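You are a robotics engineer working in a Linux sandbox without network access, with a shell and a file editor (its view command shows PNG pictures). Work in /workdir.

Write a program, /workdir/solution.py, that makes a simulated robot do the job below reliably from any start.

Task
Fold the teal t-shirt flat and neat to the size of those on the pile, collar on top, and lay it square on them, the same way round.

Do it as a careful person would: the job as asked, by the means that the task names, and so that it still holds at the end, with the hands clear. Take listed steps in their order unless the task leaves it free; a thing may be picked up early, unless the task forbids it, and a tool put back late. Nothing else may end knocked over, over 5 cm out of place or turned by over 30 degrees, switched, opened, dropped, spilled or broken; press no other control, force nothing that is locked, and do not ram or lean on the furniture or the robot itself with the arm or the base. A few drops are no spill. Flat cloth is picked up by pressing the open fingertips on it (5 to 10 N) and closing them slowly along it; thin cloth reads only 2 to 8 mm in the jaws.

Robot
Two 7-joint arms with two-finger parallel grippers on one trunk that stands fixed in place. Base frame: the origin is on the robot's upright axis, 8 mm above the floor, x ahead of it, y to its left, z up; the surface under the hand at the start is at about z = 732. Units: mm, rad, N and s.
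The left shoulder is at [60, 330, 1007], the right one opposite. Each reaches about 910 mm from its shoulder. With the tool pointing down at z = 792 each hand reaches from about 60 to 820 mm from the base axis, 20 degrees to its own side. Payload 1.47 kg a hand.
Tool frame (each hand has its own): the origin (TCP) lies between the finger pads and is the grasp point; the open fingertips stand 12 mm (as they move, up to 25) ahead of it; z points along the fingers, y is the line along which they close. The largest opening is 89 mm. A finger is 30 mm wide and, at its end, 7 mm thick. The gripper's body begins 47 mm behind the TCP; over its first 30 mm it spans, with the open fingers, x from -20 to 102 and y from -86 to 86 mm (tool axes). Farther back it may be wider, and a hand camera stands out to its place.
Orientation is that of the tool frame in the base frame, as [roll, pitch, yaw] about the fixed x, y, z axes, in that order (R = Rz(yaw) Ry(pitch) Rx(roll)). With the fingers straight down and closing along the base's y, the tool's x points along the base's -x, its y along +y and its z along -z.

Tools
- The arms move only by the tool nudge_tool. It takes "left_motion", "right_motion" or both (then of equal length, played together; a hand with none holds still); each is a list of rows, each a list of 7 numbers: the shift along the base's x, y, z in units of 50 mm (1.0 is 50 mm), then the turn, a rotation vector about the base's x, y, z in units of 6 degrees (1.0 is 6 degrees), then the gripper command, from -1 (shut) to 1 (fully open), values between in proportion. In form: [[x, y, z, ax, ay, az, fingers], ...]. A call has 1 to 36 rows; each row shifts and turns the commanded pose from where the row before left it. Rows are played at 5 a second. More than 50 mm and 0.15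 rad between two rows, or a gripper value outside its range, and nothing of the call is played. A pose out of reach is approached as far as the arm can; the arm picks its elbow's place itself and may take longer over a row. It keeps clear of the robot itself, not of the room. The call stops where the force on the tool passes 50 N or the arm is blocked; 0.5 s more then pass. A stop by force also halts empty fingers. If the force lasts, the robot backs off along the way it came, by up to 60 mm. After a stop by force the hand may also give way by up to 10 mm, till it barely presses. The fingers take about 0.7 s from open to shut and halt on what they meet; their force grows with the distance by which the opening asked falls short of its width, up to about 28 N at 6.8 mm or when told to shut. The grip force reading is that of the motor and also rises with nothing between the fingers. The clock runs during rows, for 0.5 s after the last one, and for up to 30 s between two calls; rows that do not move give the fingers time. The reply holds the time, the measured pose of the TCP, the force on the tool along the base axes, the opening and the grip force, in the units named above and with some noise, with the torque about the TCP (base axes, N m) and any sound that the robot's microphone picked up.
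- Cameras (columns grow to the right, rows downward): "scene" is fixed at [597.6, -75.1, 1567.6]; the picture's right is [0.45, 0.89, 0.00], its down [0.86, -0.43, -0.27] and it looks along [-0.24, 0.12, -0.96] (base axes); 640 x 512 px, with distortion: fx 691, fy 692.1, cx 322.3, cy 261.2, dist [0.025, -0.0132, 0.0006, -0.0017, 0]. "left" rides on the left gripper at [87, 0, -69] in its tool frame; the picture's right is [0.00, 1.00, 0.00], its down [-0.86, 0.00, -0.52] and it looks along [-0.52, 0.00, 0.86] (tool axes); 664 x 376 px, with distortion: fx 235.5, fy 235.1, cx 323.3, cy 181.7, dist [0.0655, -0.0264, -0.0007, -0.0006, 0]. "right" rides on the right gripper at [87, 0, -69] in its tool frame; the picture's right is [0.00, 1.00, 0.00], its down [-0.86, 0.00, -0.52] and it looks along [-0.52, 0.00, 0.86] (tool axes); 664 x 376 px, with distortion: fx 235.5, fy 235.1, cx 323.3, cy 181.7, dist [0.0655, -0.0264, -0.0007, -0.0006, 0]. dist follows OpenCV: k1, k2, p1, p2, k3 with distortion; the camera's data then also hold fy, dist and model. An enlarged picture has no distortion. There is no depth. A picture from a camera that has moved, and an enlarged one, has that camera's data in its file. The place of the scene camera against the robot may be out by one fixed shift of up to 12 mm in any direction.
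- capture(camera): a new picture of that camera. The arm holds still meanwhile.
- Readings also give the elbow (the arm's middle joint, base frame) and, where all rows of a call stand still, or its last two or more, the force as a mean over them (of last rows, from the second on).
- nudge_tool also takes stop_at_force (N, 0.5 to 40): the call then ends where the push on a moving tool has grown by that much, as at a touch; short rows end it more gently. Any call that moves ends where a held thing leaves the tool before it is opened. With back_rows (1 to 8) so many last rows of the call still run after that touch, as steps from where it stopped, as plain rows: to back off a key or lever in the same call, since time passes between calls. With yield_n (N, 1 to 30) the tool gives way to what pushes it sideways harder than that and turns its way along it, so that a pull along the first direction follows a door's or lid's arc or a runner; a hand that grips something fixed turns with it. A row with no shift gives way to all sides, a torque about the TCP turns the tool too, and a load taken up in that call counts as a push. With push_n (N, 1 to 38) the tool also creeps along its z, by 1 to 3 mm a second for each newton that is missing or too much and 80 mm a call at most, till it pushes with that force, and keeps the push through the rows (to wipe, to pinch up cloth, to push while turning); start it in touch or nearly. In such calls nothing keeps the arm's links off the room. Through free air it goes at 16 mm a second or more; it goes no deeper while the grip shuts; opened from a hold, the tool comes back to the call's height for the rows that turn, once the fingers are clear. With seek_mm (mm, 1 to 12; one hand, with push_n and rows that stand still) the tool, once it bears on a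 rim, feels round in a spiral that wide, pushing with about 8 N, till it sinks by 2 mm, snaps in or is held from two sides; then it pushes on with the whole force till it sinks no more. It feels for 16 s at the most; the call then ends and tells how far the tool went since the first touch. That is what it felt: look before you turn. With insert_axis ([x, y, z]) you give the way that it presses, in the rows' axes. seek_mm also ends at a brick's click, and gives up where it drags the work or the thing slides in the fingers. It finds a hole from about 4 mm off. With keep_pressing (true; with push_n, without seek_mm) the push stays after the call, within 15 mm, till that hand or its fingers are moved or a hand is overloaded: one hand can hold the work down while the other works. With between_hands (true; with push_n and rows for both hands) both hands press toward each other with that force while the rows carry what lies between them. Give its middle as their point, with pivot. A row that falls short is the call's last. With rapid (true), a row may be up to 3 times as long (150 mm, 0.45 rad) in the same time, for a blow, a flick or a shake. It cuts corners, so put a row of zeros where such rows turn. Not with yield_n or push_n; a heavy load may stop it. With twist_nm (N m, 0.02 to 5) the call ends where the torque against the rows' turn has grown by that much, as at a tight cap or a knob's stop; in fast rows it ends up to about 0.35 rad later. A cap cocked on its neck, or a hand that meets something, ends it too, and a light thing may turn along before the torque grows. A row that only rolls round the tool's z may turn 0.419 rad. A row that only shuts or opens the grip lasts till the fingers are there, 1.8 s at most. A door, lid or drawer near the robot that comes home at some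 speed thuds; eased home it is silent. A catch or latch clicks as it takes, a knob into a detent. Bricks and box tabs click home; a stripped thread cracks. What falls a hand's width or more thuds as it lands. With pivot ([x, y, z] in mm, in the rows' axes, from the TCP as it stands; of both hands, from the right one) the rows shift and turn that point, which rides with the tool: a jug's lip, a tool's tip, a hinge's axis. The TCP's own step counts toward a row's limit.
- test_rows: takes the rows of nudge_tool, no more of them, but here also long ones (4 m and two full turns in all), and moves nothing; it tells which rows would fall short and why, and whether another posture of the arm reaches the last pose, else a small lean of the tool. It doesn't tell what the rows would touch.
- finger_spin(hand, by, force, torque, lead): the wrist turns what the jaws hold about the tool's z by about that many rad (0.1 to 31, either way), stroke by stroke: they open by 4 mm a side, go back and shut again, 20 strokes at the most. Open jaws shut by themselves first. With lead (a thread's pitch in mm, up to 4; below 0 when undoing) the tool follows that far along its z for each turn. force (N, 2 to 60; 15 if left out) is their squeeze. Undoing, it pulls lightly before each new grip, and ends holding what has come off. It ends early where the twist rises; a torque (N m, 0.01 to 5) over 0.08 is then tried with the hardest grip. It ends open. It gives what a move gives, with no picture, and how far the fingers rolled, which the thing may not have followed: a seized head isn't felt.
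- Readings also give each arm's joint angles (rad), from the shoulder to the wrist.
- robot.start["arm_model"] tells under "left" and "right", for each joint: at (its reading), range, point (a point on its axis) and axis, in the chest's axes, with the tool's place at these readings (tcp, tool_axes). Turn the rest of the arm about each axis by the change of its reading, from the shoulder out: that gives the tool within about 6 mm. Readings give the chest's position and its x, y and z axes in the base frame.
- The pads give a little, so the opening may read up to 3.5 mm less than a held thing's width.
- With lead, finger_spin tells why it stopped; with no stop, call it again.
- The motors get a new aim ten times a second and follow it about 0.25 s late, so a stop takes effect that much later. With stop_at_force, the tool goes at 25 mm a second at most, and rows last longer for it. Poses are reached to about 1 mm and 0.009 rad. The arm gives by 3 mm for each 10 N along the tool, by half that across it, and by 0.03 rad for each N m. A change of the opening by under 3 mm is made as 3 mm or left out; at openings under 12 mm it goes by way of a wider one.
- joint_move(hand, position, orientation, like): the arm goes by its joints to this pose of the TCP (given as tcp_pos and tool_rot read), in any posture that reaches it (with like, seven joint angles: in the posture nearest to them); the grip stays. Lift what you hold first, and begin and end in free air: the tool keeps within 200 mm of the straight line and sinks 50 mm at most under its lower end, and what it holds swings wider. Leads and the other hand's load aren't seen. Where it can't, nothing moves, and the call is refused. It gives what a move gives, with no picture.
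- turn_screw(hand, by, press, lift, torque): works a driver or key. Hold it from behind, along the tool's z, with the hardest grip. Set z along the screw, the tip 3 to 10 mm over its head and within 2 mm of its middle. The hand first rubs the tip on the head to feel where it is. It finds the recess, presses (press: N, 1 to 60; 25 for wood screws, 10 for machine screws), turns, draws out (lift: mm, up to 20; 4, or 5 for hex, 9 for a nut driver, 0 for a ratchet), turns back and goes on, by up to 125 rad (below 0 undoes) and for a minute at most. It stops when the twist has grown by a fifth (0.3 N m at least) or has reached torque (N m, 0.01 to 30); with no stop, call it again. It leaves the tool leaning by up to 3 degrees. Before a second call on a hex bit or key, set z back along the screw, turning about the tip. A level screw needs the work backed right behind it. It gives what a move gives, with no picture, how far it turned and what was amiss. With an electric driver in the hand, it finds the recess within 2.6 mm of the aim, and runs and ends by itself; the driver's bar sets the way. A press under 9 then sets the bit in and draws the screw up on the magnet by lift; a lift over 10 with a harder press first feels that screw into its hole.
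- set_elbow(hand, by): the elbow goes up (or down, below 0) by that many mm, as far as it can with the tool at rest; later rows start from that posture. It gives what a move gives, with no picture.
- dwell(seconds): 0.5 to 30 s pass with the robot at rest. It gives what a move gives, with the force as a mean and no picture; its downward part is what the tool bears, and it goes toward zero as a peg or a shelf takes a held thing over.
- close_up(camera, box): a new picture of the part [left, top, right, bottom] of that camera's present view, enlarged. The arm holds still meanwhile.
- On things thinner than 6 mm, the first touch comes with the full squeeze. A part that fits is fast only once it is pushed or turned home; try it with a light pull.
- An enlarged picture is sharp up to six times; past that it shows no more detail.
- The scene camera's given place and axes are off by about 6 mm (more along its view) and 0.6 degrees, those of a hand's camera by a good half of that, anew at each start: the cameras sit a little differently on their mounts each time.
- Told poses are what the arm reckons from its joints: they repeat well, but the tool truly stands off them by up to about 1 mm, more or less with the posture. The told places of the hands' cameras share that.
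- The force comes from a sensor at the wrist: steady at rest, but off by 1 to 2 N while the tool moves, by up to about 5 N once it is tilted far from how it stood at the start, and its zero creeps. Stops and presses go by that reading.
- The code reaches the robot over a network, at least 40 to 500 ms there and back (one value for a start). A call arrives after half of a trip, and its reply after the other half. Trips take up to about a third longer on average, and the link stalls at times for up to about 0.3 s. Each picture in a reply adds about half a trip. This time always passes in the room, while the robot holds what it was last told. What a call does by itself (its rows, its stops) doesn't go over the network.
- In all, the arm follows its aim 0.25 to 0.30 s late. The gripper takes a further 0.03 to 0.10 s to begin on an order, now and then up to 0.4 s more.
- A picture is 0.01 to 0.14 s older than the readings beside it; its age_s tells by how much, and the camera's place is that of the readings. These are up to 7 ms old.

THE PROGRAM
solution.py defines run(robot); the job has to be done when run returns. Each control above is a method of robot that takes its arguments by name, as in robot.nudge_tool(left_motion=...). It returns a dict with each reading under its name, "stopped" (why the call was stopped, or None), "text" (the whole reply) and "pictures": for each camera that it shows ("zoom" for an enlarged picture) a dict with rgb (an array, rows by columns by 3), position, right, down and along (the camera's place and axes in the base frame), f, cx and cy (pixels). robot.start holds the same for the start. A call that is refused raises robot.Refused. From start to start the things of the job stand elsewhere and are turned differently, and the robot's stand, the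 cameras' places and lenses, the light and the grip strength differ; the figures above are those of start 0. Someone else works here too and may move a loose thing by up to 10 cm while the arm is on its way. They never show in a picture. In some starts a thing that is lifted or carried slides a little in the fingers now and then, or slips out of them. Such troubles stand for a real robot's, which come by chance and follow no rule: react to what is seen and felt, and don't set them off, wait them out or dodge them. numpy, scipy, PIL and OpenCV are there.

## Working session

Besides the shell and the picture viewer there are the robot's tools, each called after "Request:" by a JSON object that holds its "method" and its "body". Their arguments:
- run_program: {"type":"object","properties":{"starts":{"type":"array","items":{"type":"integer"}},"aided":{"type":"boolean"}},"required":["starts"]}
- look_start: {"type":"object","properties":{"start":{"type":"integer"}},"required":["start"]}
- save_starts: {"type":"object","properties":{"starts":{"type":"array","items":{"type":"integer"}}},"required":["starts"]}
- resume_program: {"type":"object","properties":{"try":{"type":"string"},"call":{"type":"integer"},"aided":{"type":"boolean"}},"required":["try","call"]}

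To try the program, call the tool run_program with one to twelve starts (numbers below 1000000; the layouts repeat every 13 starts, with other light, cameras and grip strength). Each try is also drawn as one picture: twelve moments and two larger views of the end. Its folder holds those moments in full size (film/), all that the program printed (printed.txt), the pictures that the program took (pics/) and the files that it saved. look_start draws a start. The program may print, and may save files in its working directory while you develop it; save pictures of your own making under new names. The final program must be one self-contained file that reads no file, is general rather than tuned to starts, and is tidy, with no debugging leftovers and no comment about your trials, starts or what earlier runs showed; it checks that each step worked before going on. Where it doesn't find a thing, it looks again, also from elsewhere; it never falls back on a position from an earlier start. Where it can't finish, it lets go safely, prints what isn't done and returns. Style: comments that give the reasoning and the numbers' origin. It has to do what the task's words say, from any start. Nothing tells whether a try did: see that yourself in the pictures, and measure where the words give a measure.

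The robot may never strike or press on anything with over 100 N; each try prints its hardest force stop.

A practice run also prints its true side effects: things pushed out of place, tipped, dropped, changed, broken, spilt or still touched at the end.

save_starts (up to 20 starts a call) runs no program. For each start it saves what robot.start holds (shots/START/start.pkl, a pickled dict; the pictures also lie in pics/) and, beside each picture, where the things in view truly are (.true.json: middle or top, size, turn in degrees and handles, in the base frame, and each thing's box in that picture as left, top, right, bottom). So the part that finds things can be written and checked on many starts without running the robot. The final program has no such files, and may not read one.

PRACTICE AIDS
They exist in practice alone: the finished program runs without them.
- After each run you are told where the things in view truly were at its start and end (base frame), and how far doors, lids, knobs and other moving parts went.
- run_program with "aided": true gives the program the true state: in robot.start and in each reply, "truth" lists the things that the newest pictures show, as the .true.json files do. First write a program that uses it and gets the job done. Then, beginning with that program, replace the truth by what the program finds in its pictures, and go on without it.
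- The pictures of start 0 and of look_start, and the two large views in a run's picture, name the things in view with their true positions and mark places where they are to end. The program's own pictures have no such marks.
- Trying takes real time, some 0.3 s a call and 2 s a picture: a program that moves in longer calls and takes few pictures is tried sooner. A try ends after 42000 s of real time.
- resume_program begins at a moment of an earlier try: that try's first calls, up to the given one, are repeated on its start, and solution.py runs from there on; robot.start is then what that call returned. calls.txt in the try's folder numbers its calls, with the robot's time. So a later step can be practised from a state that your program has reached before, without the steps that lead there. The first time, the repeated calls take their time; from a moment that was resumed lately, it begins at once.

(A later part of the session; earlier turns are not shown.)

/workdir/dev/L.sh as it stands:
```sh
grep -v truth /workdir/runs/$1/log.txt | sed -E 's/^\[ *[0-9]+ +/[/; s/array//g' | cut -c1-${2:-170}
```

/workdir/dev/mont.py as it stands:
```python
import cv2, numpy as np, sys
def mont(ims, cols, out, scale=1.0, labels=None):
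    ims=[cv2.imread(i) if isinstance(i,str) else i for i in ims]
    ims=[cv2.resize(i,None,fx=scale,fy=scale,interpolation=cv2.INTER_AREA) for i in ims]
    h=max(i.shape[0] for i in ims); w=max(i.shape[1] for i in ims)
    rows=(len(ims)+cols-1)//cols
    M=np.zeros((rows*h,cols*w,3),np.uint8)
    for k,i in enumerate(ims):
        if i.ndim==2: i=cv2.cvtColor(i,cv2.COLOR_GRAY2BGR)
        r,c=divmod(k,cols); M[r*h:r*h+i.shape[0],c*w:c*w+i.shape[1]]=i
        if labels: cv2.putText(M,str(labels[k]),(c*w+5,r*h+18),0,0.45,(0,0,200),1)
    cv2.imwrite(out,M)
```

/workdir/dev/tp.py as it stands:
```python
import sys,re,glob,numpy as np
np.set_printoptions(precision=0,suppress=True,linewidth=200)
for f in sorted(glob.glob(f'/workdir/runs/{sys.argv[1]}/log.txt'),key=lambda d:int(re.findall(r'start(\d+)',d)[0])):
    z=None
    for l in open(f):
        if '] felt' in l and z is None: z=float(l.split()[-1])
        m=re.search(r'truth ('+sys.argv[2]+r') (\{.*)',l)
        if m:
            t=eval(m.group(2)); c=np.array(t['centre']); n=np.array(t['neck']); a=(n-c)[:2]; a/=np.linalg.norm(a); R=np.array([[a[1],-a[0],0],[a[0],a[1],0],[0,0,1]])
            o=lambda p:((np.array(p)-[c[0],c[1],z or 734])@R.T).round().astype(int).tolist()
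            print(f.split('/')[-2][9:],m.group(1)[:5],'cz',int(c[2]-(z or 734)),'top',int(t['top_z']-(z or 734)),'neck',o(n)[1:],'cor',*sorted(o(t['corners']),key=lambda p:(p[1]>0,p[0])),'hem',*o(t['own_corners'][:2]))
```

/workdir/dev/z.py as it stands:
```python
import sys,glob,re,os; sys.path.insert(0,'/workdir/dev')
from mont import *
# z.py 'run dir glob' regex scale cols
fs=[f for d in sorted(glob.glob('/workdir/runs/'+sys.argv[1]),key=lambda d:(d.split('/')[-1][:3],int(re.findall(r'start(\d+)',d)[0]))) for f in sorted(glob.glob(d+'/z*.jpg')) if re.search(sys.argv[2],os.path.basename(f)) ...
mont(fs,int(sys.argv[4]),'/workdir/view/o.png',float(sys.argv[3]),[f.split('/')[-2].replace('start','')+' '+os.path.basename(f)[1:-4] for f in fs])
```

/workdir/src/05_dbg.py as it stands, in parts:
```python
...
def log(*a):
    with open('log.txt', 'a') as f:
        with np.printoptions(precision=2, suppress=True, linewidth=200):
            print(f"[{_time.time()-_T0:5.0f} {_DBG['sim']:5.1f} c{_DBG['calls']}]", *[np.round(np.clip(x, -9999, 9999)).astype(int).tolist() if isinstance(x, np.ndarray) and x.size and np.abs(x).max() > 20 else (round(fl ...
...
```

Request:
{"method": "run_program", "body": {"starts": [0,1,3,4,5,6,7,8,9,10,11,13], "aided": true}}

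```text
start 0: the program ran to its end; ended at 212 s after 91 calls; force stops 0; side effects: none; picture: runs/022_start0/film.png
truly, at the start (base frame, mm): teal t-shirt middle [540.0, 31.0, 758.0], its own corners (two of the hem, then the upper outer ends) [[553.0, 16.0, 734.0], [552.0, 83.0, 734.0], [550.0, 125.0, 738.0], [562.0, -66.0, 733.0]], the middle of its top edge [597.0, 131.0, 734.0], 24% lying open; folded orange t-shirt middle [463.0, -245.0, 764.0], turned -102.0 degrees; folded white t-shirt middle [472.0, -248.0, 742.0], turned -104.0 degrees
truly, at the end (base frame, mm): teal t-shirt middle [448.0, -244.0, 787.0], its own corners (two of the hem, then the upper outer ends) [[533.0, -225.0, 780.0], [503.0, -299.0, 782.0], [472.0, -228.0, 779.0], [458.0, -271.0, 782.0]], the middle of its top edge [564.0, -265.0, 777.0], 29% lying open; folded orange t-shirt middle [463.0, -245.0, 764.0], turned -102.0 degrees; folded white t-shirt middle [472.0, -248.0, 742.0], turned -104.0 degrees

start 1: the program ran to its end; ended at 226 s after 107 calls; force stops 0; side effects: none; picture: runs/022_start1/film.png
truly, at the start (base frame, mm): teal t-shirt middle [583.0, -67.0, 766.0], its own corners (two of the hem, then the upper outer ends) [[602.0, -67.0, 742.0], [549.0, -26.0, 742.0], [516.0, 0.0, 746.0], [671.0, -112.0, 741.0]], the middle of its top edge [541.0, 40.0, 742.0], 24% lying open; folded orange t-shirt middle [546.0, -301.0, 772.0], turned -60.0 degrees; folded white t-shirt middle [552.0, -295.0, 751.0], turned -62.0 degrees
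truly, at the end (base frame, mm): teal t-shirt middle [533.0, -304.0, 797.0], its own corners (two of the hem, then the upper outer ends) [[591.0, -234.0, 787.0], [605.0, -280.0, 790.0], [529.0, -289.0, 788.0], [567.0, -329.0, 795.0]], the middle of its top edge [635.0, -250.0, 784.0], 27% lying open; folded orange t-shirt middle [546.0, -301.0, 772.0], turned -60.0 degrees; folded white t-shirt middle [552.0, -295.0, 751.0], turned -62.0 degrees

start 3: the program ran to its end; ended at 155 s after 72 calls; force stops 0; side effects: none; picture: runs/022_start3/film.png
truly, at the start (base frame, mm): teal t-shirt middle [378.0, -57.0, 769.0], its own corners (two of the hem, then the upper outer ends) [[396.0, -63.0, 745.0], [360.0, -7.0, 745.0], [337.0, 29.0, 749.0], [446.0, -128.0, 744.0]], the middle of its top edge [374.0, 58.0, 745.0], 24% lying open; folded orange t-shirt middle [446.0, -394.0, 775.0], turned -98.0 degrees; folded white t-shirt middle [456.0, -397.0, 753.0], turned -101.0 degrees
truly, at the end (base frame, mm): teal t-shirt middle [487.0, 29.0, 748.0], its own corners (two of the hem, then the upper outer ends) [[263.0, -38.0, 759.0], [265.0, 144.0, 755.0], [592.0, 237.0, 752.0], [591.0, 46.0, 763.0]], the middle of its top edge [682.0, 1.0, 745.0], 75% lying open
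Not done: a side is not folded as it should be

start 4: the program ran to its end; ended at 255 s after 103 calls; force stops 0; side effects: none; picture: runs/022_start4/film.png
truly, at the start (base frame, mm): teal t-shirt middle [581.0, 59.0, 761.0], its own corners (two of the hem, then the upper outer ends) [[600.0, 58.0, 737.0], [549.0, 102.0, 737.0], [517.0, 129.0, 741.0], [667.0, 10.0, 737.0]], the middle of its top edge [544.0, 168.0, 737.0], 24% lying open; folded orange t-shirt middle [639.0, -298.0, 767.0], turned -101.0 degrees
truly, at the end (base frame, mm): teal t-shirt middle [616.0, -294.0, 790.0], its own corners (two of the hem, then the upper outer ends) [[692.0, -276.0, 785.0], [665.0, -344.0, 787.0], [664.0, -273.0, 786.0], [634.0, -327.0, 786.0]], the middle of its top edge [726.0, -307.0, 779.0], 28% lying open; folded orange t-shirt middle [639.0, -298.0, 767.0], turned -101.0 degrees; folded white t-shirt middle [648.0, -296.0, 746.0], turned -104.0 degrees

start 5: the program ran to its end; ended at 192 s after 108 calls; force stops 0; side effects: none; picture: runs/022_start5/film.png
truly, at the start (base frame, mm): teal t-shirt middle [573.0, -106.0, 757.0], its own corners (two of the hem, then the upper outer ends) [[589.0, -116.0, 732.0], [568.0, -53.0, 732.0], [554.0, -13.0, 736.0], [622.0, -192.0, 732.0]], the middle of its top edge [597.0, 6.0, 733.0], 24% lying open; folded orange t-shirt middle [534.0, -350.0, 762.0], turned -83.0 degrees; folded white t-shirt middle [545.0, -343.0, 741.0], turned -85.0 degrees
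truly, at the end (base frame, mm): teal t-shirt middle [517.0, -332.0, 780.0], its own corners (two of the hem, then the upper outer ends) [[589.0, -289.0, 780.0], [603.0, -362.0, 783.0], [520.0, -291.0, 780.0], [537.0, -340.0, 782.0]], the middle of its top edge [633.0, -317.0, 775.0], 28% lying open; folded orange t-shirt middle [540.0, -380.0, 762.0], turned -80.0 degrees; folded white t-shirt middle [545.0, -343.0, 741.0], turned -85.0 degrees

start 6: the program ran to its end; ended at 212 s after 105 calls; force stops 0; side effects: none; picture: runs/022_start6/film.png
truly, at the start (base frame, mm): teal t-shirt middle [510.0, -10.0, 762.0], its own corners (two of the hem, then the upper outer ends) [[528.0, -14.0, 737.0], [487.0, 38.0, 737.0], [460.0, 71.0, 741.0], [585.0, -74.0, 737.0]], the middle of its top edge [494.0, 104.0, 737.0], 24% lying open; folded orange t-shirt middle [471.0, -217.0, 767.0], turned -106.0 degrees; folded white t-shirt middle [480.0, -214.0, 746.0], turned -108.0 degrees
truly, at the end (base frame, mm): teal t-shirt middle [457.0, -215.0, 790.0], its own corners (two of the hem, then the upper outer ends) [[541.0, -214.0, 784.0], [521.0, -262.0, 787.0], [446.0, -203.0, 783.0], [471.0, -271.0, 791.0]], the middle of its top edge [571.0, -240.0, 779.0], 28% lying open; folded orange t-shirt middle [471.0, -217.0, 767.0], turned -106.0 degrees; folded white t-shirt middle [480.0, -214.0, 746.0], turned -108.0 degrees

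start 7: the program ran to its end; ended at 219 s after 93 calls; force stops 0; side effects: none; picture: runs/022_start7/film.png
truly, at the start (base frame, mm): teal t-shirt middle [517.0, -64.0, 771.0], its own corners (two of the hem, then the upper outer ends) [[534.0, -74.0, 747.0], [510.0, -11.0, 747.0], [495.0, 28.0, 751.0], [570.0, -148.0, 746.0]], the middle of its top edge [537.0, 49.0, 747.0], 24% lying open; folded orange t-shirt middle [613.0, -346.0, 777.0], turned -68.0 degrees; folded white t-shirt middle [621.0, -339.0, 756.0], turned -70.0 degrees
truly, at the end (base frame, mm): teal t-shirt middle [590.0, -349.0, 801.0], its own corners (two of the hem, then the upper outer ends) [[661.0, -283.0, 796.0], [676.0, -345.0, 794.0], [586.0, -285.0, 797.0], [536.0, -330.0, 797.0]], the middle of its top edge [699.0, -289.0, 789.0], 26% lying open; folded orange t-shirt middle [613.0, -346.0, 777.0], turned -68.0 degrees; folded white t-shirt middle [621.0, -339.0, 756.0], turned -70.0 degrees

start 8: the program ran to its end; ended at 159 s after 68 calls; force stops 0; side effects: none; picture: runs/022_start8/film.png
truly, at the start (base frame, mm): teal t-shirt middle [640.0, 20.0, 759.0], its own corners (two of the hem, then the upper outer ends) [[655.0, 9.0, 735.0], [638.0, 73.0, 735.0], [626.0, 114.0, 739.0], [684.0, -69.0, 735.0]], the middle of its top edge [670.0, 131.0, 735.0], 24% lying open; folded orange t-shirt middle [712.0, -269.0, 765.0], turned -72.0 degrees; folded white t-shirt middle [721.0, -257.0, 744.0], turned -75.0 degrees
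truly, at the end (base frame, mm): teal t-shirt middle [703.0, 133.0, 742.0], its own corners (two of the hem, then the upper outer ends) [[481.0, 177.0, 751.0], [526.0, 237.0, 755.0], [776.0, 74.0, 761.0], [809.0, 120.0, 756.0]], the middle of its top edge [889.0, 69.0, 735.0], 51% lying open
Not done: a side is not folded as it should be

start 9: the program ran to its end; ended at 205 s after 108 calls; force stops 0; side effects: none; picture: runs/022_start9/film.png
truly, at the start (base frame, mm): teal t-shirt middle [586.0, 18.0, 761.0], its own corners (two of the hem, then the upper outer ends) [[605.0, 16.0, 736.0], [557.0, 63.0, 736.0], [527.0, 92.0, 740.0], [669.0, -36.0, 736.0]], the middle of its top edge [556.0, 129.0, 736.0], 24% lying open; folded orange t-shirt middle [541.0, -379.0, 766.0], turned -70.0 degrees; folded white t-shirt middle [549.0, -371.0, 745.0], turned -73.0 degrees
truly, at the end (base frame, mm): teal t-shirt middle [524.0, -372.0, 786.0], its own corners (two of the hem, then the upper outer ends) [[580.0, -309.0, 786.0], [610.0, -372.0, 784.0], [517.0, -345.0, 785.0], [561.0, -410.0, 789.0]], the middle of its top edge [634.0, -337.0, 778.0], 27% lying open; folded orange t-shirt middle [553.0, -405.0, 766.0], turned -67.0 degrees; folded white t-shirt middle [550.0, -374.0, 745.0], turned -72.0 degrees

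start 10: the program ran to its end; ended at 133 s after 69 calls; force stops 0; side effects: none; picture: runs/022_start10/film.png
truly, at the start (base frame, mm): teal t-shirt middle [645.0, -219.0, 758.0], its own corners (two of the hem, then the upper outer ends) [[661.0, -230.0, 734.0], [642.0, -166.0, 734.0], [629.0, -126.0, 738.0], [692.0, -306.0, 734.0]], the middle of its top edge [672.0, -108.0, 734.0], 24% lying open; folded orange t-shirt middle [629.0, -524.0, 764.0], turned -97.0 degrees; folded white t-shirt middle [639.0, -523.0, 743.0], turned -100.0 degrees
truly, at the end (base frame, mm): teal t-shirt middle [667.0, -32.0, 738.0], its own corners (two of the hem, then the upper outer ends) [[452.0, -119.0, 748.0], [444.0, 107.0, 747.0], [770.0, 198.0, 749.0], [747.0, -122.0, 753.0]], the middle of its top edge [864.0, -40.0, 734.0], 87% lying open
Not done: a side is not folded as it should be

start 11: the program ran to its end; ended at 220 s after 92 calls; force stops 0; side effects: none; picture: runs/022_start11/film.png
truly, at the start (base frame, mm): teal t-shirt middle [516.0, 141.0, 769.0], its own corners (two of the hem, then the upper outer ends) [[535.0, 140.0, 745.0], [486.0, 186.0, 745.0], [455.0, 214.0, 749.0], [599.0, 89.0, 744.0]], the middle of its top edge [484.0, 252.0, 745.0], 24% lying open; folded orange t-shirt middle [533.0, -142.0, 775.0], turned -79.0 degrees; folded white t-shirt middle [544.0, -131.0, 753.0], turned -81.0 degrees
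truly, at the end (base frame, mm): teal t-shirt middle [500.0, -162.0, 798.0], its own corners (two of the hem, then the upper outer ends) [[432.0, -184.0, 750.0], [571.0, -186.0, 791.0], [488.0, -183.0, 786.0], [445.0, -109.0, 786.0]], the middle of its top edge [630.0, -123.0, 787.0], 28% lying open; folded orange t-shirt middle [549.0, -136.0, 775.0], turned -75.0 degrees; folded white t-shirt middle [545.0, -130.0, 753.0], turned -81.0 degrees

start 13: the program ran to its end; ended at 194 s after 101 calls; force stops 1, the hardest at 50 N; side effects: none; picture: runs/022_start13/film.png
truly, at the start (base frame, mm): teal t-shirt middle [408.0, -256.0, 776.0], its own corners (two of the hem, then the upper outer ends) [[420.0, -271.0, 751.0], [419.0, -204.0, 751.0], [418.0, -162.0, 755.0], [429.0, -353.0, 751.0]], the middle of its top edge [464.0, -156.0, 751.0], 24% lying open; folded orange t-shirt middle [330.0, -532.0, 781.0], turned -102.0 degrees; folded white t-shirt middle [339.0, -535.0, 760.0], turned -104.0 degrees
truly, at the end (base frame, mm): teal t-shirt middle [310.0, -526.0, 804.0], its own corners (two of the hem, then the upper outer ends) [[389.0, -510.0, 803.0], [370.0, -563.0, 799.0], [330.0, -500.0, 806.0], [333.0, -567.0, 810.0]], the middle of its top edge [425.0, -545.0, 793.0], 28% lying open; folded orange t-shirt middle [330.0, -532.0, 781.0], turned -102.0 degrees; folded white t-shirt middle [339.0, -535.0, 760.0], turned -104.0 degrees
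```

```bash
cd /workdir; cat > dev/S.sh <<'E'
for d in $(ls -d /workdir/runs/$1_* | sort -V); do echo -n "== ${d##*start}: "; grep -E "\] (by|flat\?|setback|restart|size|placed|packet|no way)" $d/log.txt | sed -E 's/^\[[^]]*\] //; s/by corners/C/; s/by shoulders/S/; s/([0-9]{2,})\.[0-9]+/\1/g' | tr '\n' ';' | cut -c1-${2:-700}; echo; done
E
bash dev/S.sh 022; python3 dev/z.py '022_*' 'placed|xside' 0.5 6
```

```text
== 0: C;C;flat? 3.76 201 6.49 137300 -22;S;flat? 3.12 241 17 143388 34;size [200, 236] 3.63 2984 0.87;size [199, 232] 3.76 2492 0.87;packet 231 185 7.6;placed [-100, -120] [99, 116] 0.89;

== 1: C;flat? 20 161 33 99308 47;S;C;flat? 3.74 191 656 134916 47;S;flat? 4.87 207 17 137716 48;S;flat? 3.95 224 17 139984 52;size [176, 222] 6.65 3364 0.94;size [177, 221] 6.79 3156 0.93;packet 221 175 -4.56;placed [-99, -112] [88, 113] 0.93;

== 3: by fetch;C;C;flat? 4.96 182 1.5 133912 -12;S;flat? 3.1 239 0.0 143668 50;setback the left hand has no cloth;restart a side is not folded as it should be;

== 4: C;C;C;flat? 6.93 241 52 137716 47;S;flat? 2.97 236 22 145244 39;size [192, 235] 2.41 3088 0.92;size [194, 237] 2.4 2936 0.91;packet 237 192 6.7;placed [-101, -128] [99, 106] 0.88;

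== 5: C;C;flat? 4.77 219 3.81 137624 -7.5;S;flat? 2.48 220 11 145440 41;size [190, 226] 3.15 3868 0.92;size [190, 226] 3.05 3508 0.92;size [191, 227] 2.97 3504 0.92;size [191, 227] 2.96 3620 0.92;placed [-109, -115] [80, 111] 0.9;

== 6: by fetch;C;C;flat? 5.39 174 8.41 129884 53;S;flat? 2.21 235 8.46 140764 47;size [182, 221] 5.08 3692 0.95;size [180, 223] 4.86 3356 0.95;packet 222 181 6.22;placed [-93, -117] [97, 109] 0.93;

== 7: C;C;flat? 8.7 217 3.36 129580 -2.5;S;flat? 2.82 238 14 142520 37;size [178, 216] 9.1 4056 0.91;size [175, 222] 8.73 3376 0.91;packet 221 174 -15;placed [-94, -117] [89, 110] 0.88;

== 8: C;C;flat? 9.67 216 662 129772 -2.5;S;flat? 2.26 235 107 143680 7.5;setback an arm fell short;restart a side is not folded as it should be;

== 9: C;C;flat? 9.32 200 0.0 130440 -2.5;S;flat? 2.84 229 3.96 144620 42;size [194, 222] 4.14 3360 0.91;size [190, 217] 4.38 2944 0.94;size [190, 218] 4.36 2972 0.93;size [190, 218] 4.21 3092 0.94;placed [-103, -116] [82, 112] 0.9;

== 10: C;C;flat? 8.52 227 13 130216 -8.48;S;flat? 4.08 239 45 142204 52;S;flat? 2.44 236 28 143888 41;setback an arm fell short;restart a side is not folded as it should be;

== 11: C;C;flat? 3.73 204 225 135672 2.5;S;flat? 3.04 223 33 139236 49;no way [27, 24] 0 0;size [193, 224] 3.4 3204 0.92;size [192, 226] 3.22 2648 0.91;packet 225 187 -5.01;placed [-92, -133] [102, 114] 0.85;

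== 13: C;C;flat? 4.25 186 0.0 139948 -17;S;flat? 3.47 229 0.0 148184 45;size [194, 232] 1.76 3244 0.94;size [194, 231] 1.96 3064 0.93;packet 231 194 7.08;setback stopped in row 12 (right hand): the force on the tool passed its limit at 50 N (the readings are from after the stop); the commanded pose is now the measured one;size [195, 233] 1.95 3060 0.92;packet 232 188 6.19;placed [-100, -126] [93, 111] 0.9;
```

View /workdir/view/o.png

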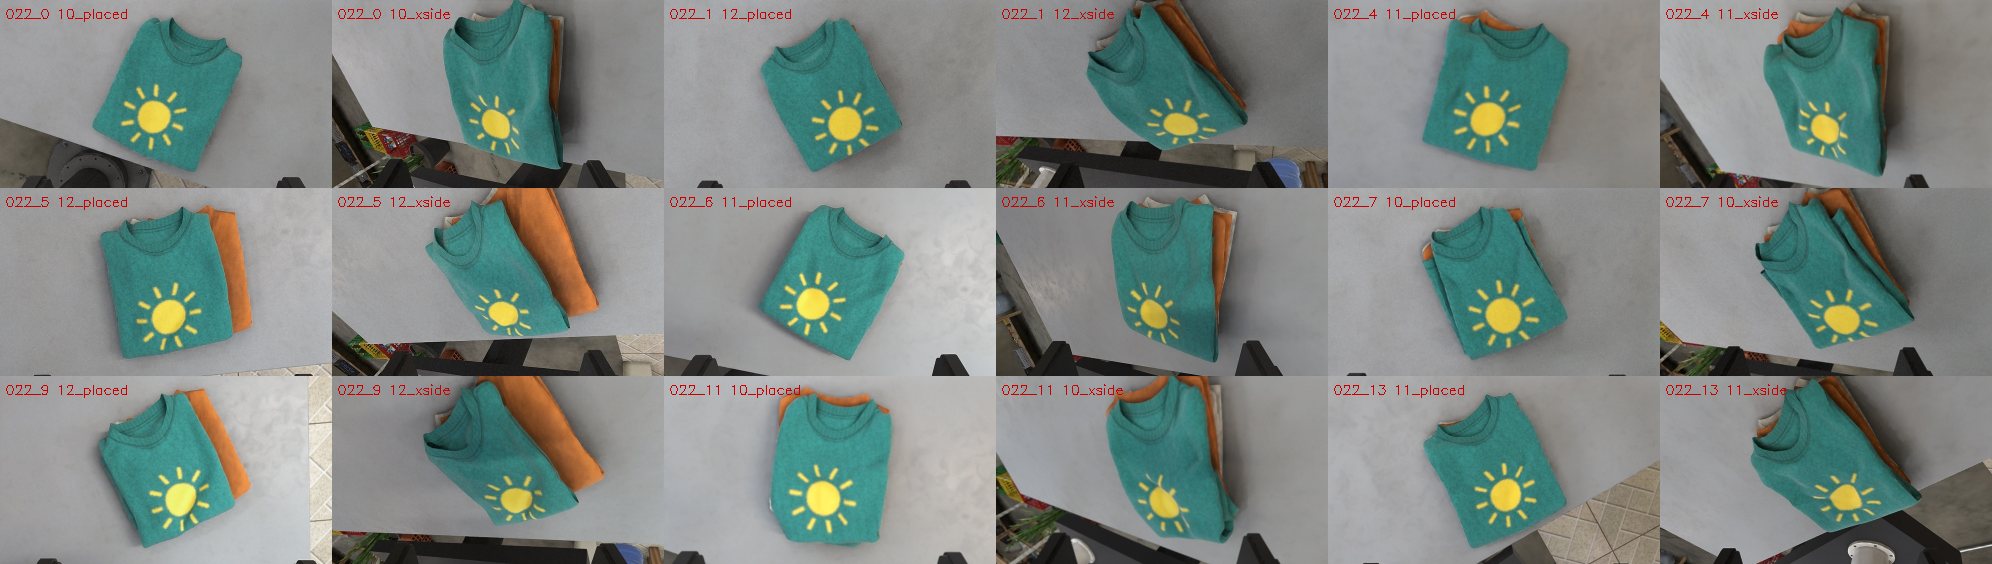

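```bash
cd /workdir && for s in 13 8 10 3; do echo == $s; bash dev/L.sh 022_start$s 250 | grep -B9 -A1 -m1 "setback"; done; bash dev/L.sh 022_start8 250 | grep -A1 widths; python3 dev/tp.py '022_*' 'spun|placed' | awk '!s[$1$2]++' | cut -c1-170
```

```text
== 13
[155.9 c76]   r 5 [316, -211, 1149] w 88.8 F [-0.2 -1.2 -0.9] q [-0.2 -1.2  0.1  2.5  0.6  1.4 -0.3]
[155.9 c78] look spun 41968.0 3064.0 True
[155.9 c79] pile moved? 0.0 0.0
[155.9 c79] size [194, 231] 1.96 3064.0 0.93
[155.9 c79] packet 231.4 194.0 7.08
[155.9 c80] grips 0.98 [('right', -18, 0, 14), ('left', -18, 0, 45)]
[159.7 c81]   r 14 [394, -122, 757] w 14.5 F [0.4 1.8 5.1] q [-0.6  0.1  1.1  2.7  0.3  0.2  0.5] SHORT [ -4.68 -19.38   3.18] 0.01
[159.7 c81]   l 14 [440, 15, 757] w 14.5 F [-0.6 -2.8  4. ] q [ 2.7 -0.6 -2.2  2.2 -0.5  0.6  0.6] SHORT [ 8.15 19.09  3.37] 0.01
[159.7 c81]    ! stops so far: 1, the hardest at 50 N / stopped in row 12 (right hand): the force on the tool passed its limit at 50 N (the readings are from after the stop)
[159.7 c81] setback stopped in row 12 (right hand): the force on the tool passed its limit at 50 N (the readings are from after the stop); the commanded pose is now the measured one
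[162.9 c82]   l 8 [374, 72, 929] w 34.5 F [-0.5 -0.3  0.9] q [ 1.7 -0.6 -1.1  2.4 -0.3  1.   0.6]
== 8
[126.2 c53] side [([-152.,   45.]), ([-226.,  296.])]
[126.2 c54] grips 3.06 [('right', 27, 48, 70), ('left', -18, 24, 36)]
[132.7 c55]   r 16 [588, 323, 746] w 2.5 F [-0.6  0.5  1.7] q [ 1.   1.2 -0.1  1.  -1.   0.3  1.3]
[132.7 c55]   l 16 [851, 304, 742] w 2.5 F [0.5 0.7 2.7] q [ 0.1  1.1 -0.2  1.   0.5  0.6 -0.6]
[136.2 c56]   r 13 [556, 230, 764] w 2.5 F [-0.2  0.3 -0.5] q [ 1.7  1.8 -1.4  1.7 -0.1 -0.7  2.2]
[136.2 c56]   l 13 [770, 68, 755] w 2.5 F [-0.1  0.   0.1] q [ 0.9  1.2 -0.8  1.2  0.2  0.6  0.1]
[140.3 c57]   r 12 [629, 23, 1107] w 88.7 F [-0.1  0.5 -0.6] q [ 0.7  1.  -1.5  0.6 -1.5 -1.4  2.9] SHORT [-12, 17, -25] 0.05
[140.3 c57]   l 12 [636, 332, 1140] w 88.7 F [ 0.   0.  -0.2] q [ 1.  -0.1 -1.1  1.7  0.3  1.  -0. ]
[140.3 c57]    ! right hand out of reach, approached as far as the arm can: row 12 (row 12: the arm is stretched; short by 34.0 mm and 0.052 rad)
[140.3 c57] setback an arm fell short
[141.7 c58]   l 2 [636, 332, 1143] w 88.7 F [ 0.1 -0.2 -0.4] q [ 1.  -0.1 -1.1  1.7  0.3  1.  -0. ]
== 10
[111.8 c53] test left hand would fall short: row 2 (row 2: the arm would meet the other arm; short by 14.0 mm and 0.0 rad; another posture of the arm reaches the last pose)
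[111.8 c54] test left hand would fall short: row 2 (row 2: the arm would meet the other arm; short by 14.0 mm and 0.0 rad; another posture of the arm reaches the last pose)
[111.8 c55] test left hand would fall short: row 2 (row 2: the arm would meet the other arm; short by 14.0 mm and 0.0 rad; another posture of the arm reaches the last pose)
[111.8 c56] grips 1.48 [('left', 0, 6, 29), ('right', 0, 12, 35)]
[116.7 c57]   l 16 [486, -184, 736] w 2.2 F [ 0.1 -1.   3.5] q [ 1.1  0.9 -0.3  1.4  0.2  0.8  0.8]
[116.7 c57]   r 16 [747, -258, 737] w 1.9 F [-0.2 -1.   3.6] q [ 0.5  0.9 -0.5  1.4  0.5  0.7 -0.2]
[119.2 c58]   l 13 [486, -126, 778] w 2.2 F [ 0.4  0.2 -0.3] q [ 0.9  0.5 -0.1  1.9  0.6  0.4  0.3] SHORT [0, -56, 33] 0.14
[119.2 c58]   r 13 [748, -118, 814] w 1.9 F [ 0.2 -0.1 -0.3] q [ 0.6  1.  -0.3  1.1 -0.2  1.   0.6] SHORT [0, -117, 62] 0.24
[119.2 c58]    ! left hand out of reach, approached as far as the arm can: row 7 (row 7: the arm would meet the other arm; short by 7.0 mm and 0.052 rad)
[119.2 c58] setback an arm fell short
[122.0 c59]   l 7 [441, -77, 912] w 34.8 F [ 0.1  0.2 -0.1] q [ 0.9  0.1 -0.2  2.1  0.4  0.6  0.5]
== 3
[128.6 c57] look shoulders 143668.0 0.0 True
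[128.6 c58] pile moved? 0.0 0.0
[128.6 c58] flat? 3.1 239.86 0.0 143668.0 50.41
[128.6 c58] side [([158.,  45.]), ([237., 308.])]
[128.6 c59] grips 0.68 [('left', 0, 0, 28), ('right', 0, 0, 25)]
[134.0 c60]   l 16 [311, -146, 746] w 0.8 F [ 0.  -2.4  6.8] q [-1.1 -0.9  2.1  1.9  0.9  1.   0.5]
[134.0 c60]   r 16 [574, -226, 746] w 2.3 F [-0.5 -2.3  7.3] q [ 0.6  0.5 -0.4  2.   0.3  0.7 -0. ]
[138.2 c61]   l 13 [310, -40, 753] w 0.5 F [-0.3  1.2 -0.7] q [-1.1 -0.4  2.1  2.5  1.6  0.6 -0.5]
[138.2 c61]   r 13 [573, 40, 756] w 2.3 F [-0.1 -0.8 -0.5] q [ 1.   1.1 -0.4  1.   0.   1.3  0.7]
[138.2 c61] setback the left hand has no cloth
[140.9 c62]   l 8 [263, 29, 923] w 35.1 F [-1.2  1.5 -0.6] q [-1.9  0.7  2.7  2.8  0.1  0.6  0.7]
[126.2 c53] widths 2.65 436.5 [[87, 87, 84, 83, 84], [160, 152, 153, 230, 169]]
[126.2 c53] side [([-152.,   45.]), ([-226.,  296.])]
--
[149.9 c64] widths 13.2 436.55 [[90, 89, 86, 87, 86], [70, 82, 86, 90, 89]]
[149.9 c64] restart a side is not folded as it should be
0 spun cz 12 top 33 neck [117, 10] cor [-100, -87, 17] [90, -102, 10] [-72, 113, 11] [82, 114, 15] hem [-29, 79, 6] [42, 67, 7]
0 place cz 54 top 81 neck [118, 44] cor [-103, -89, 57] [94, -96, 50] [-70, 119, 50] [89, 115, 56] hem [-34, 80, 47] [44, 64, 49]
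1 spun cz 14 top 35 neck [114, 1] cor [-80, -102, 14] [94, -91, 13] [-88, 99, 1] [68, 119, 7] hem [-38, 87, 5] [13, 79, 12]
1 place cz 56 top 77 neck [115, 43] cor [-85, -97, 57] [91, -90, 51] [-87, 105, 48] [73, 121, 48] hem [-35, 84, 46] [12, 75, 49]
4 spun cz 11 top 36 neck [125, 1] cor [-93, -100, 21] [91, -97, 19] [-87, 114, 1] [84, 119, 1] hem [-28, 66, 10] [33, 70, 6]
4 place cz 54 top 84 neck [111, 43] cor [-104, -87, 61] [81, -100, 58] [-89, 108, 54] [96, 104, 44] hem [-27, 73, 49] [44, 55, 51]
5 spun cz 11 top 40 neck [115, 2] cor [-91, -101, 10] [100, -84, 10] [-92, 112, 5] [82, 117, 11] hem [-26, 78, 7] [36, 78, 10]
5 place cz 48 top 74 neck [117, 44] cor [-91, -99, 37] [97, -90, 59] [-89, 110, 34] [89, 112, 45] hem [-33, 77, 49] [41, 81, 52]
6 spun cz 11 top 33 neck [120, 2] cor [-97, -91, 13] [86, -102, 16] [-80, 116, 4] [89, 109, 8] hem [-18, 85, 7] [34, 76, 9]
6 place cz 53 top 78 neck [117, 43] cor [-100, -91, 51] [89, -100, 56] [-81, 113, 42] [86, 109, 49] hem [-19, 82, 48] [32, 73, 51]
7 spun cz 13 top 45 neck [124, 1] cor [-93, -71, 8] [77, -101, 17] [-79, 103, 2] [75, 108, 1] hem [-18, 90, 9] [33, 80, 6]
7 place cz 55 top 88 neck [124, 43] cor [-95, -67, 50] [85, -95, 57] [-36, 135, 47] [80, 111, 43] hem [-24, 94, 50] [38, 77, 48]
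9 spun cz 11 top 33 neck [117, 2] cor [-83, -107, 16] [100, -87, 14] [-84, 104, 9] [73, 121, 14] hem [-38, 70, 9] [22, 85, 7]
9 place cz 50 top 72 neck [115, 43] cor [-87, -101, 44] [91, -89, 56] [-82, 105, 41] [79, 120, 49] hem [-43, 72, 51] [26, 82, 49]
11 spun cz 12 top 43 neck [119, 2] cor [-93, -96, 15] [84, -98, 23] [-77, 120, 7] [87, 112, 13] hem [-18, 78, 9] [35, 62, 9]
11 place cz 54 top 86 neck [136, 44] cor [-63, -90, 52] [77, -73, 61] [-80, 131, 51] [79, 131, 52] hem [2, -71, 7] [43, 61, 48]
13 spun cz 11 top 31 neck [119, 2] cor [-90, -103, 9] [95, -101, 6] [-84, 118, 8] [85, 118, 9] hem [-32, 71, 9] [25, 72, 8]
13 place cz 54 top 77 neck [117, 43] cor [-96, -92, 50] [91, -99, 47] [-85, 113, 47] [88, 120, 48] hem [-29, 75, 53] [27, 65, 49]
```

```bash
cd /workdir && python3 - <<'E'
import sys,glob; sys.path.insert(0,'dev')
from mont import *
fs=sorted(glob.glob('runs/022_start[59]/z*drag*'))+sorted(glob.glob('runs/022_start3/z*'))[-3:-1]+sorted(glob.glob('runs/022_start8/z*'))[-4:-1]+sorted(glob.glob('runs/022_start10/z*'))[-2:-1]+sorted(glob.glob('runs/022_start7/z*'))[3:7]+sorted(glob.glob('runs/022_start1/z*side-1*'))
ims=[cv2.imread(f)[:,110:554] for f in fs]
mont(ims,5,'view/o.png',0.85,[f[9:] for f in fs])
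E
```

```text
(no output)
```

View /workdir/view/o.png

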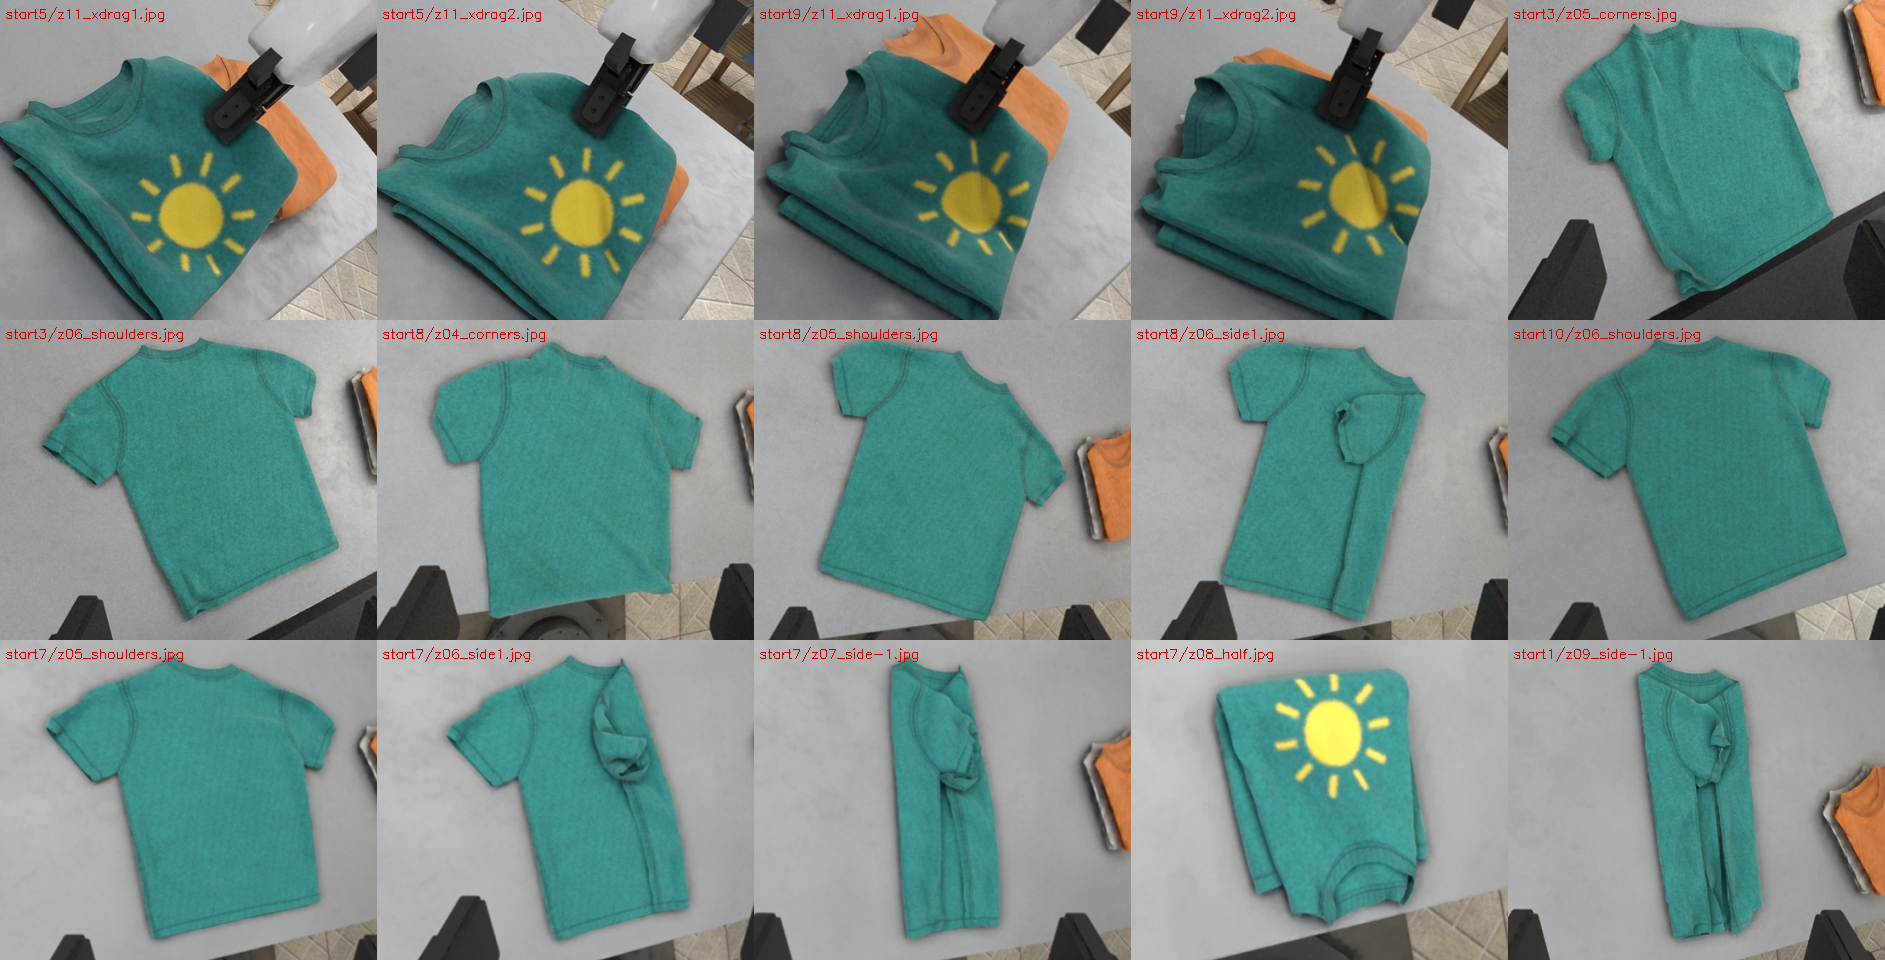

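```bash
cd /workdir && bash dev/L.sh 022_start7 200 | grep -A12 -m1 "\] side "; for d in runs/02[12]_*; do echo -n "${d#runs/} "; grep -A6 "\] packet" $d/log.txt | grep -E "\]   [lr] " | sed -E 's/.* w ([0-9.]+) F (\[[^]]*\]).*/\1 \2/' | tr '\n' ' '; echo; done | grep "\["; sed -n '79,84p' runs/022_start13/calls.txt | cut -c1-600; ls runs/022_start13/film;  bash dev/L.sh 022_start13 200 | grep -E "c7[4-6]\]|c8[2-9]\]" | grep " q "
```

```text
[104.0 c44] side [([159.,  45.]), ([236., 303.])]
[104.0 c45] grips 1.46 [('left', 0, 0, 28), ('right', 0, -6, 25)]
[110.1 c46]   l 16 [430, -81, 749] w 2.4 F [-0.2 -0.7  6. ] q [ 0.2  0.7  0.7  1.9 -0.6  0.8  1.2]
[110.1 c46]   r 16 [687, -155, 749] w 2.0 F [ 0.6 -0.9  4.6] q [ 0.2  0.9  0.1  1.2 -0.1  1.1  0.3]
[114.3 c47]   l 13 [428, 27, 757] w 2.0 F [-0.4  0.1 -0.8] q [-0.6  0.6  1.1  2.5 -0.3  0.2  0.6]
[114.3 c47]   r 13 [683, 108, 761] w 2.0 F [ 0.2  0.3 -0.3] q [ 0.8  1.1 -0.1  1.  -0.4  0.8  1.1]
[118.3 c48]   l 12 [526, 227, 1149] w 88.8 F [-0.2 -0.1 -1. ] q [-1.8  0.8  2.3  2.1 -0.5  1.   0.5]
[118.3 c48]   r 12 [529, -103, 1143] w 88.8 F [ 0.3  0.2 -0.4] q [ 0.5 -0.4 -0.2  2.1  0.3  0.8 -0.1]
[122.2 c49]   jm left [ 0.1 -0.4 -0.   2.1  0.4  1.  -0.1]
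[122.2 c51] look side1 102040.0 0.0 True
[122.2 c52] pile moved? 0.0 0.0
[122.2 c52] widths 4.72 433.34 [[86, 87, 83, 68, 50], [152, 155, 156, 231, 175]]
[122.2 c52] side [([-157.,   45.]), ([-237.,  317.])]
021_start0 6.5 [-1.5 -1.9  7.5] 7.8 [0.8 1.3 5.7] 5.9 [-0.2  0.2 -0.3] 6.8 [-0.3 -0.3 -0.8] 5.9 [-0.2  0.   0.7] 
021_start1 7.2 [ 0.7 -1.6  4.9] 10.4 [-0.7  1.1  7.1] 6.8 [-0.7  0.7 -0.7] 10.0 [ 0.4 -0.8 -0.6] 6.8 [-0.5  0.2  0.4] 
021_start11 50.8 [-0.1  0.  -1. ] 50.4 [ 0.   0.1 -0.1] 35.3 [-0.6 -0.3  0.1] 50.8 [ 0.4  0.1 -0.4] 51.7 [ 0.2 -0.1 -0.1] 35.3 [ 0.  -0.2 -0.2] 50.4 [-0.1  0.1 -0.3] 49.7 [ 0.1 -0.5  0. ] 34.7 [ 0.2 -0.3 -0.1] 
021_start12 11.0 [ 1.4 -0.9  5.3] 7.2 [-1.3  1.7  7.1] 11.0 [-0.1  2.7  0.2] 6.8 [ 0.3 -2.4  0.6] 11.0 [0.2 2.1 1.5] 
021_start13 7.6 [-1.6 -3.1 10.7] 7.6 [0.6 1.2 7.3] 6.9 [ 0.1  0.1 -0.3] 7.1 [-0.7 -0.4  1.3] 6.9 [ 0.4 -0.7  1.4] 
021_start3 7.3 [-0.8 -3.6 12.7] 7.3 [-0.9  3.   6.5] 6.8 [ 0.5 -0.4  0.1] 6.8 [-0.8  0.8 -0.9] 6.8 [ 0.6 -1.   1.8] 
021_start5 8.1 [ 0.4 -2.   4.9] 6.8 [-1.4  2.1  5.8] 7.5 [ 0.3  0.1 -0.6] 6.5 [-0.7  0.2 -0.2] 7.5 [ 0.7 -1.1  2.5] 
021_start6 7.6 [-0.6 -2.3  6.8] 6.5 [0.8 1.7 6.4] 7.3 [ 0.2  0.1 -1. ] 5.7 [ 0.1 -0.2 -0.6] 7.3 [-0.2 -0.8  0.5] 
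022_start0 7.1 [-1.3 -1.8  7.6] 6.8 [-1.1  2.2  7.6] 6.8 [-0.1  0.3 -0.3] 6.5 [-0.3  0.  -0.7] 
022_start1 6.8 [ 1.1 -1.8  5.9] 7.2 [-1.9  2.   7.7] 6.4 [-0.2  0.2 -0.5] 6.8 [-0.2  0.1 -0.6] 
022_start11 7.6 [ 0.3 -1.3  3.6] 4.9 [-0.6  1.9  8.8] 7.6 [-0.4  0.3 -0.7] 4.3 [-0.1 -0.3 -0.2] 
022_start13 14.5 [0.4 1.8 5.1] 14.5 [-0.6 -2.8  4. ] 34.5 [-0.5 -0.3  0.9] 7.1 [-1.  -2.8  8.7] 9.7 [0.9 1.  8.4] 6.9 [ 0.1  0.2 -0.3] 9.7 [-0.7 -0.5  1.2] 
022_start4 7.9 [-1.2 -2.6  3.9] 7.2 [0.4 1.6 6.1] 7.6 [ 0.  -0.5 -1.3] 6.5 [ 0.  -0.1 -0.3] 
022_start6 7.3 [-1.3 -2.6  7.9] 6.8 [1.3 1.8 6.5] 6.8 [-0.1  0.2 -0.9] 6.8 [ 0.  -0.1 -0.4] 
022_start7 6.8 [ 2.1 -0.5  5.9] 6.4 [-1.1  1.1  6.5] 6.8 [ 0.3  0.5 -0.8] 6.0 [ 0.1 -0.3 -1.3] 
79 156.2 s close_up
80 156.8 s test_rows
81 159.7 s nudge_tool
82 162.9 s nudge_tool
83 164.3 s nudge_tool
84 166.1 s joint_move
00_0s.png
01_13s.png
02_24s.png
03_48s.png
04_60s.png
05_77s.png
06_95s.png
07_111s.png
08_128s.png
09_160s.png
10_182s.png
11_194s.png
[154.1 c74]   l 5 [420, 331, 1150] w 88.8 F [ 0.1 -0.3 -0.2] q [ 1.2 -0.9 -0.6  2.  -0.6  1.6  0.6]
[154.1 c74]   r 5 [292, -505, 1008] w 88.8 F [-0.3 -0.8  0.1] q [-0.7 -1.1  0.1  2.8  0.1  1.  -0.1]
[155.9 c76]   l 5 [320, 135, 1147] w 88.8 F [ 0.1 -0.8  0.8] q [ 1.4 -1.3 -0.4  2.5 -0.6  1.1  0.6]
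[155.9 c76]   r 5 [316, -211, 1149] w 88.8 F [-0.2 -1.2 -0.9] q [-0.2 -1.2  0.1  2.5  0.6  1.4 -0.3]
[162.9 c82]   l 8 [374, 72, 929] w 34.5 F [-0.5 -0.3  0.9] q [ 1.7 -0.6 -1.1  2.4 -0.3  1.   0.6]
[162.9 c82]   r 8 [321, -169, 928] w 35.2 F [ 0.1  0.1 -0.1] q [-0.3 -0.9  0.6  2.7  0.8  1.2  0.2]
[164.3 c83]   l 4 [315, 138, 1147] w 88.8 F [-0.4 -0.5  1.2] q [ 1.3 -1.3 -0.4  2.5 -0.5  1.2  0.6]
[164.3 c83]   r 4 [309, -212, 1149] w 88.8 F [-0.5 -0.7 -0.8] q [-0.2 -1.2  0.1  2.5  0.6  1.4 -0.3]
```

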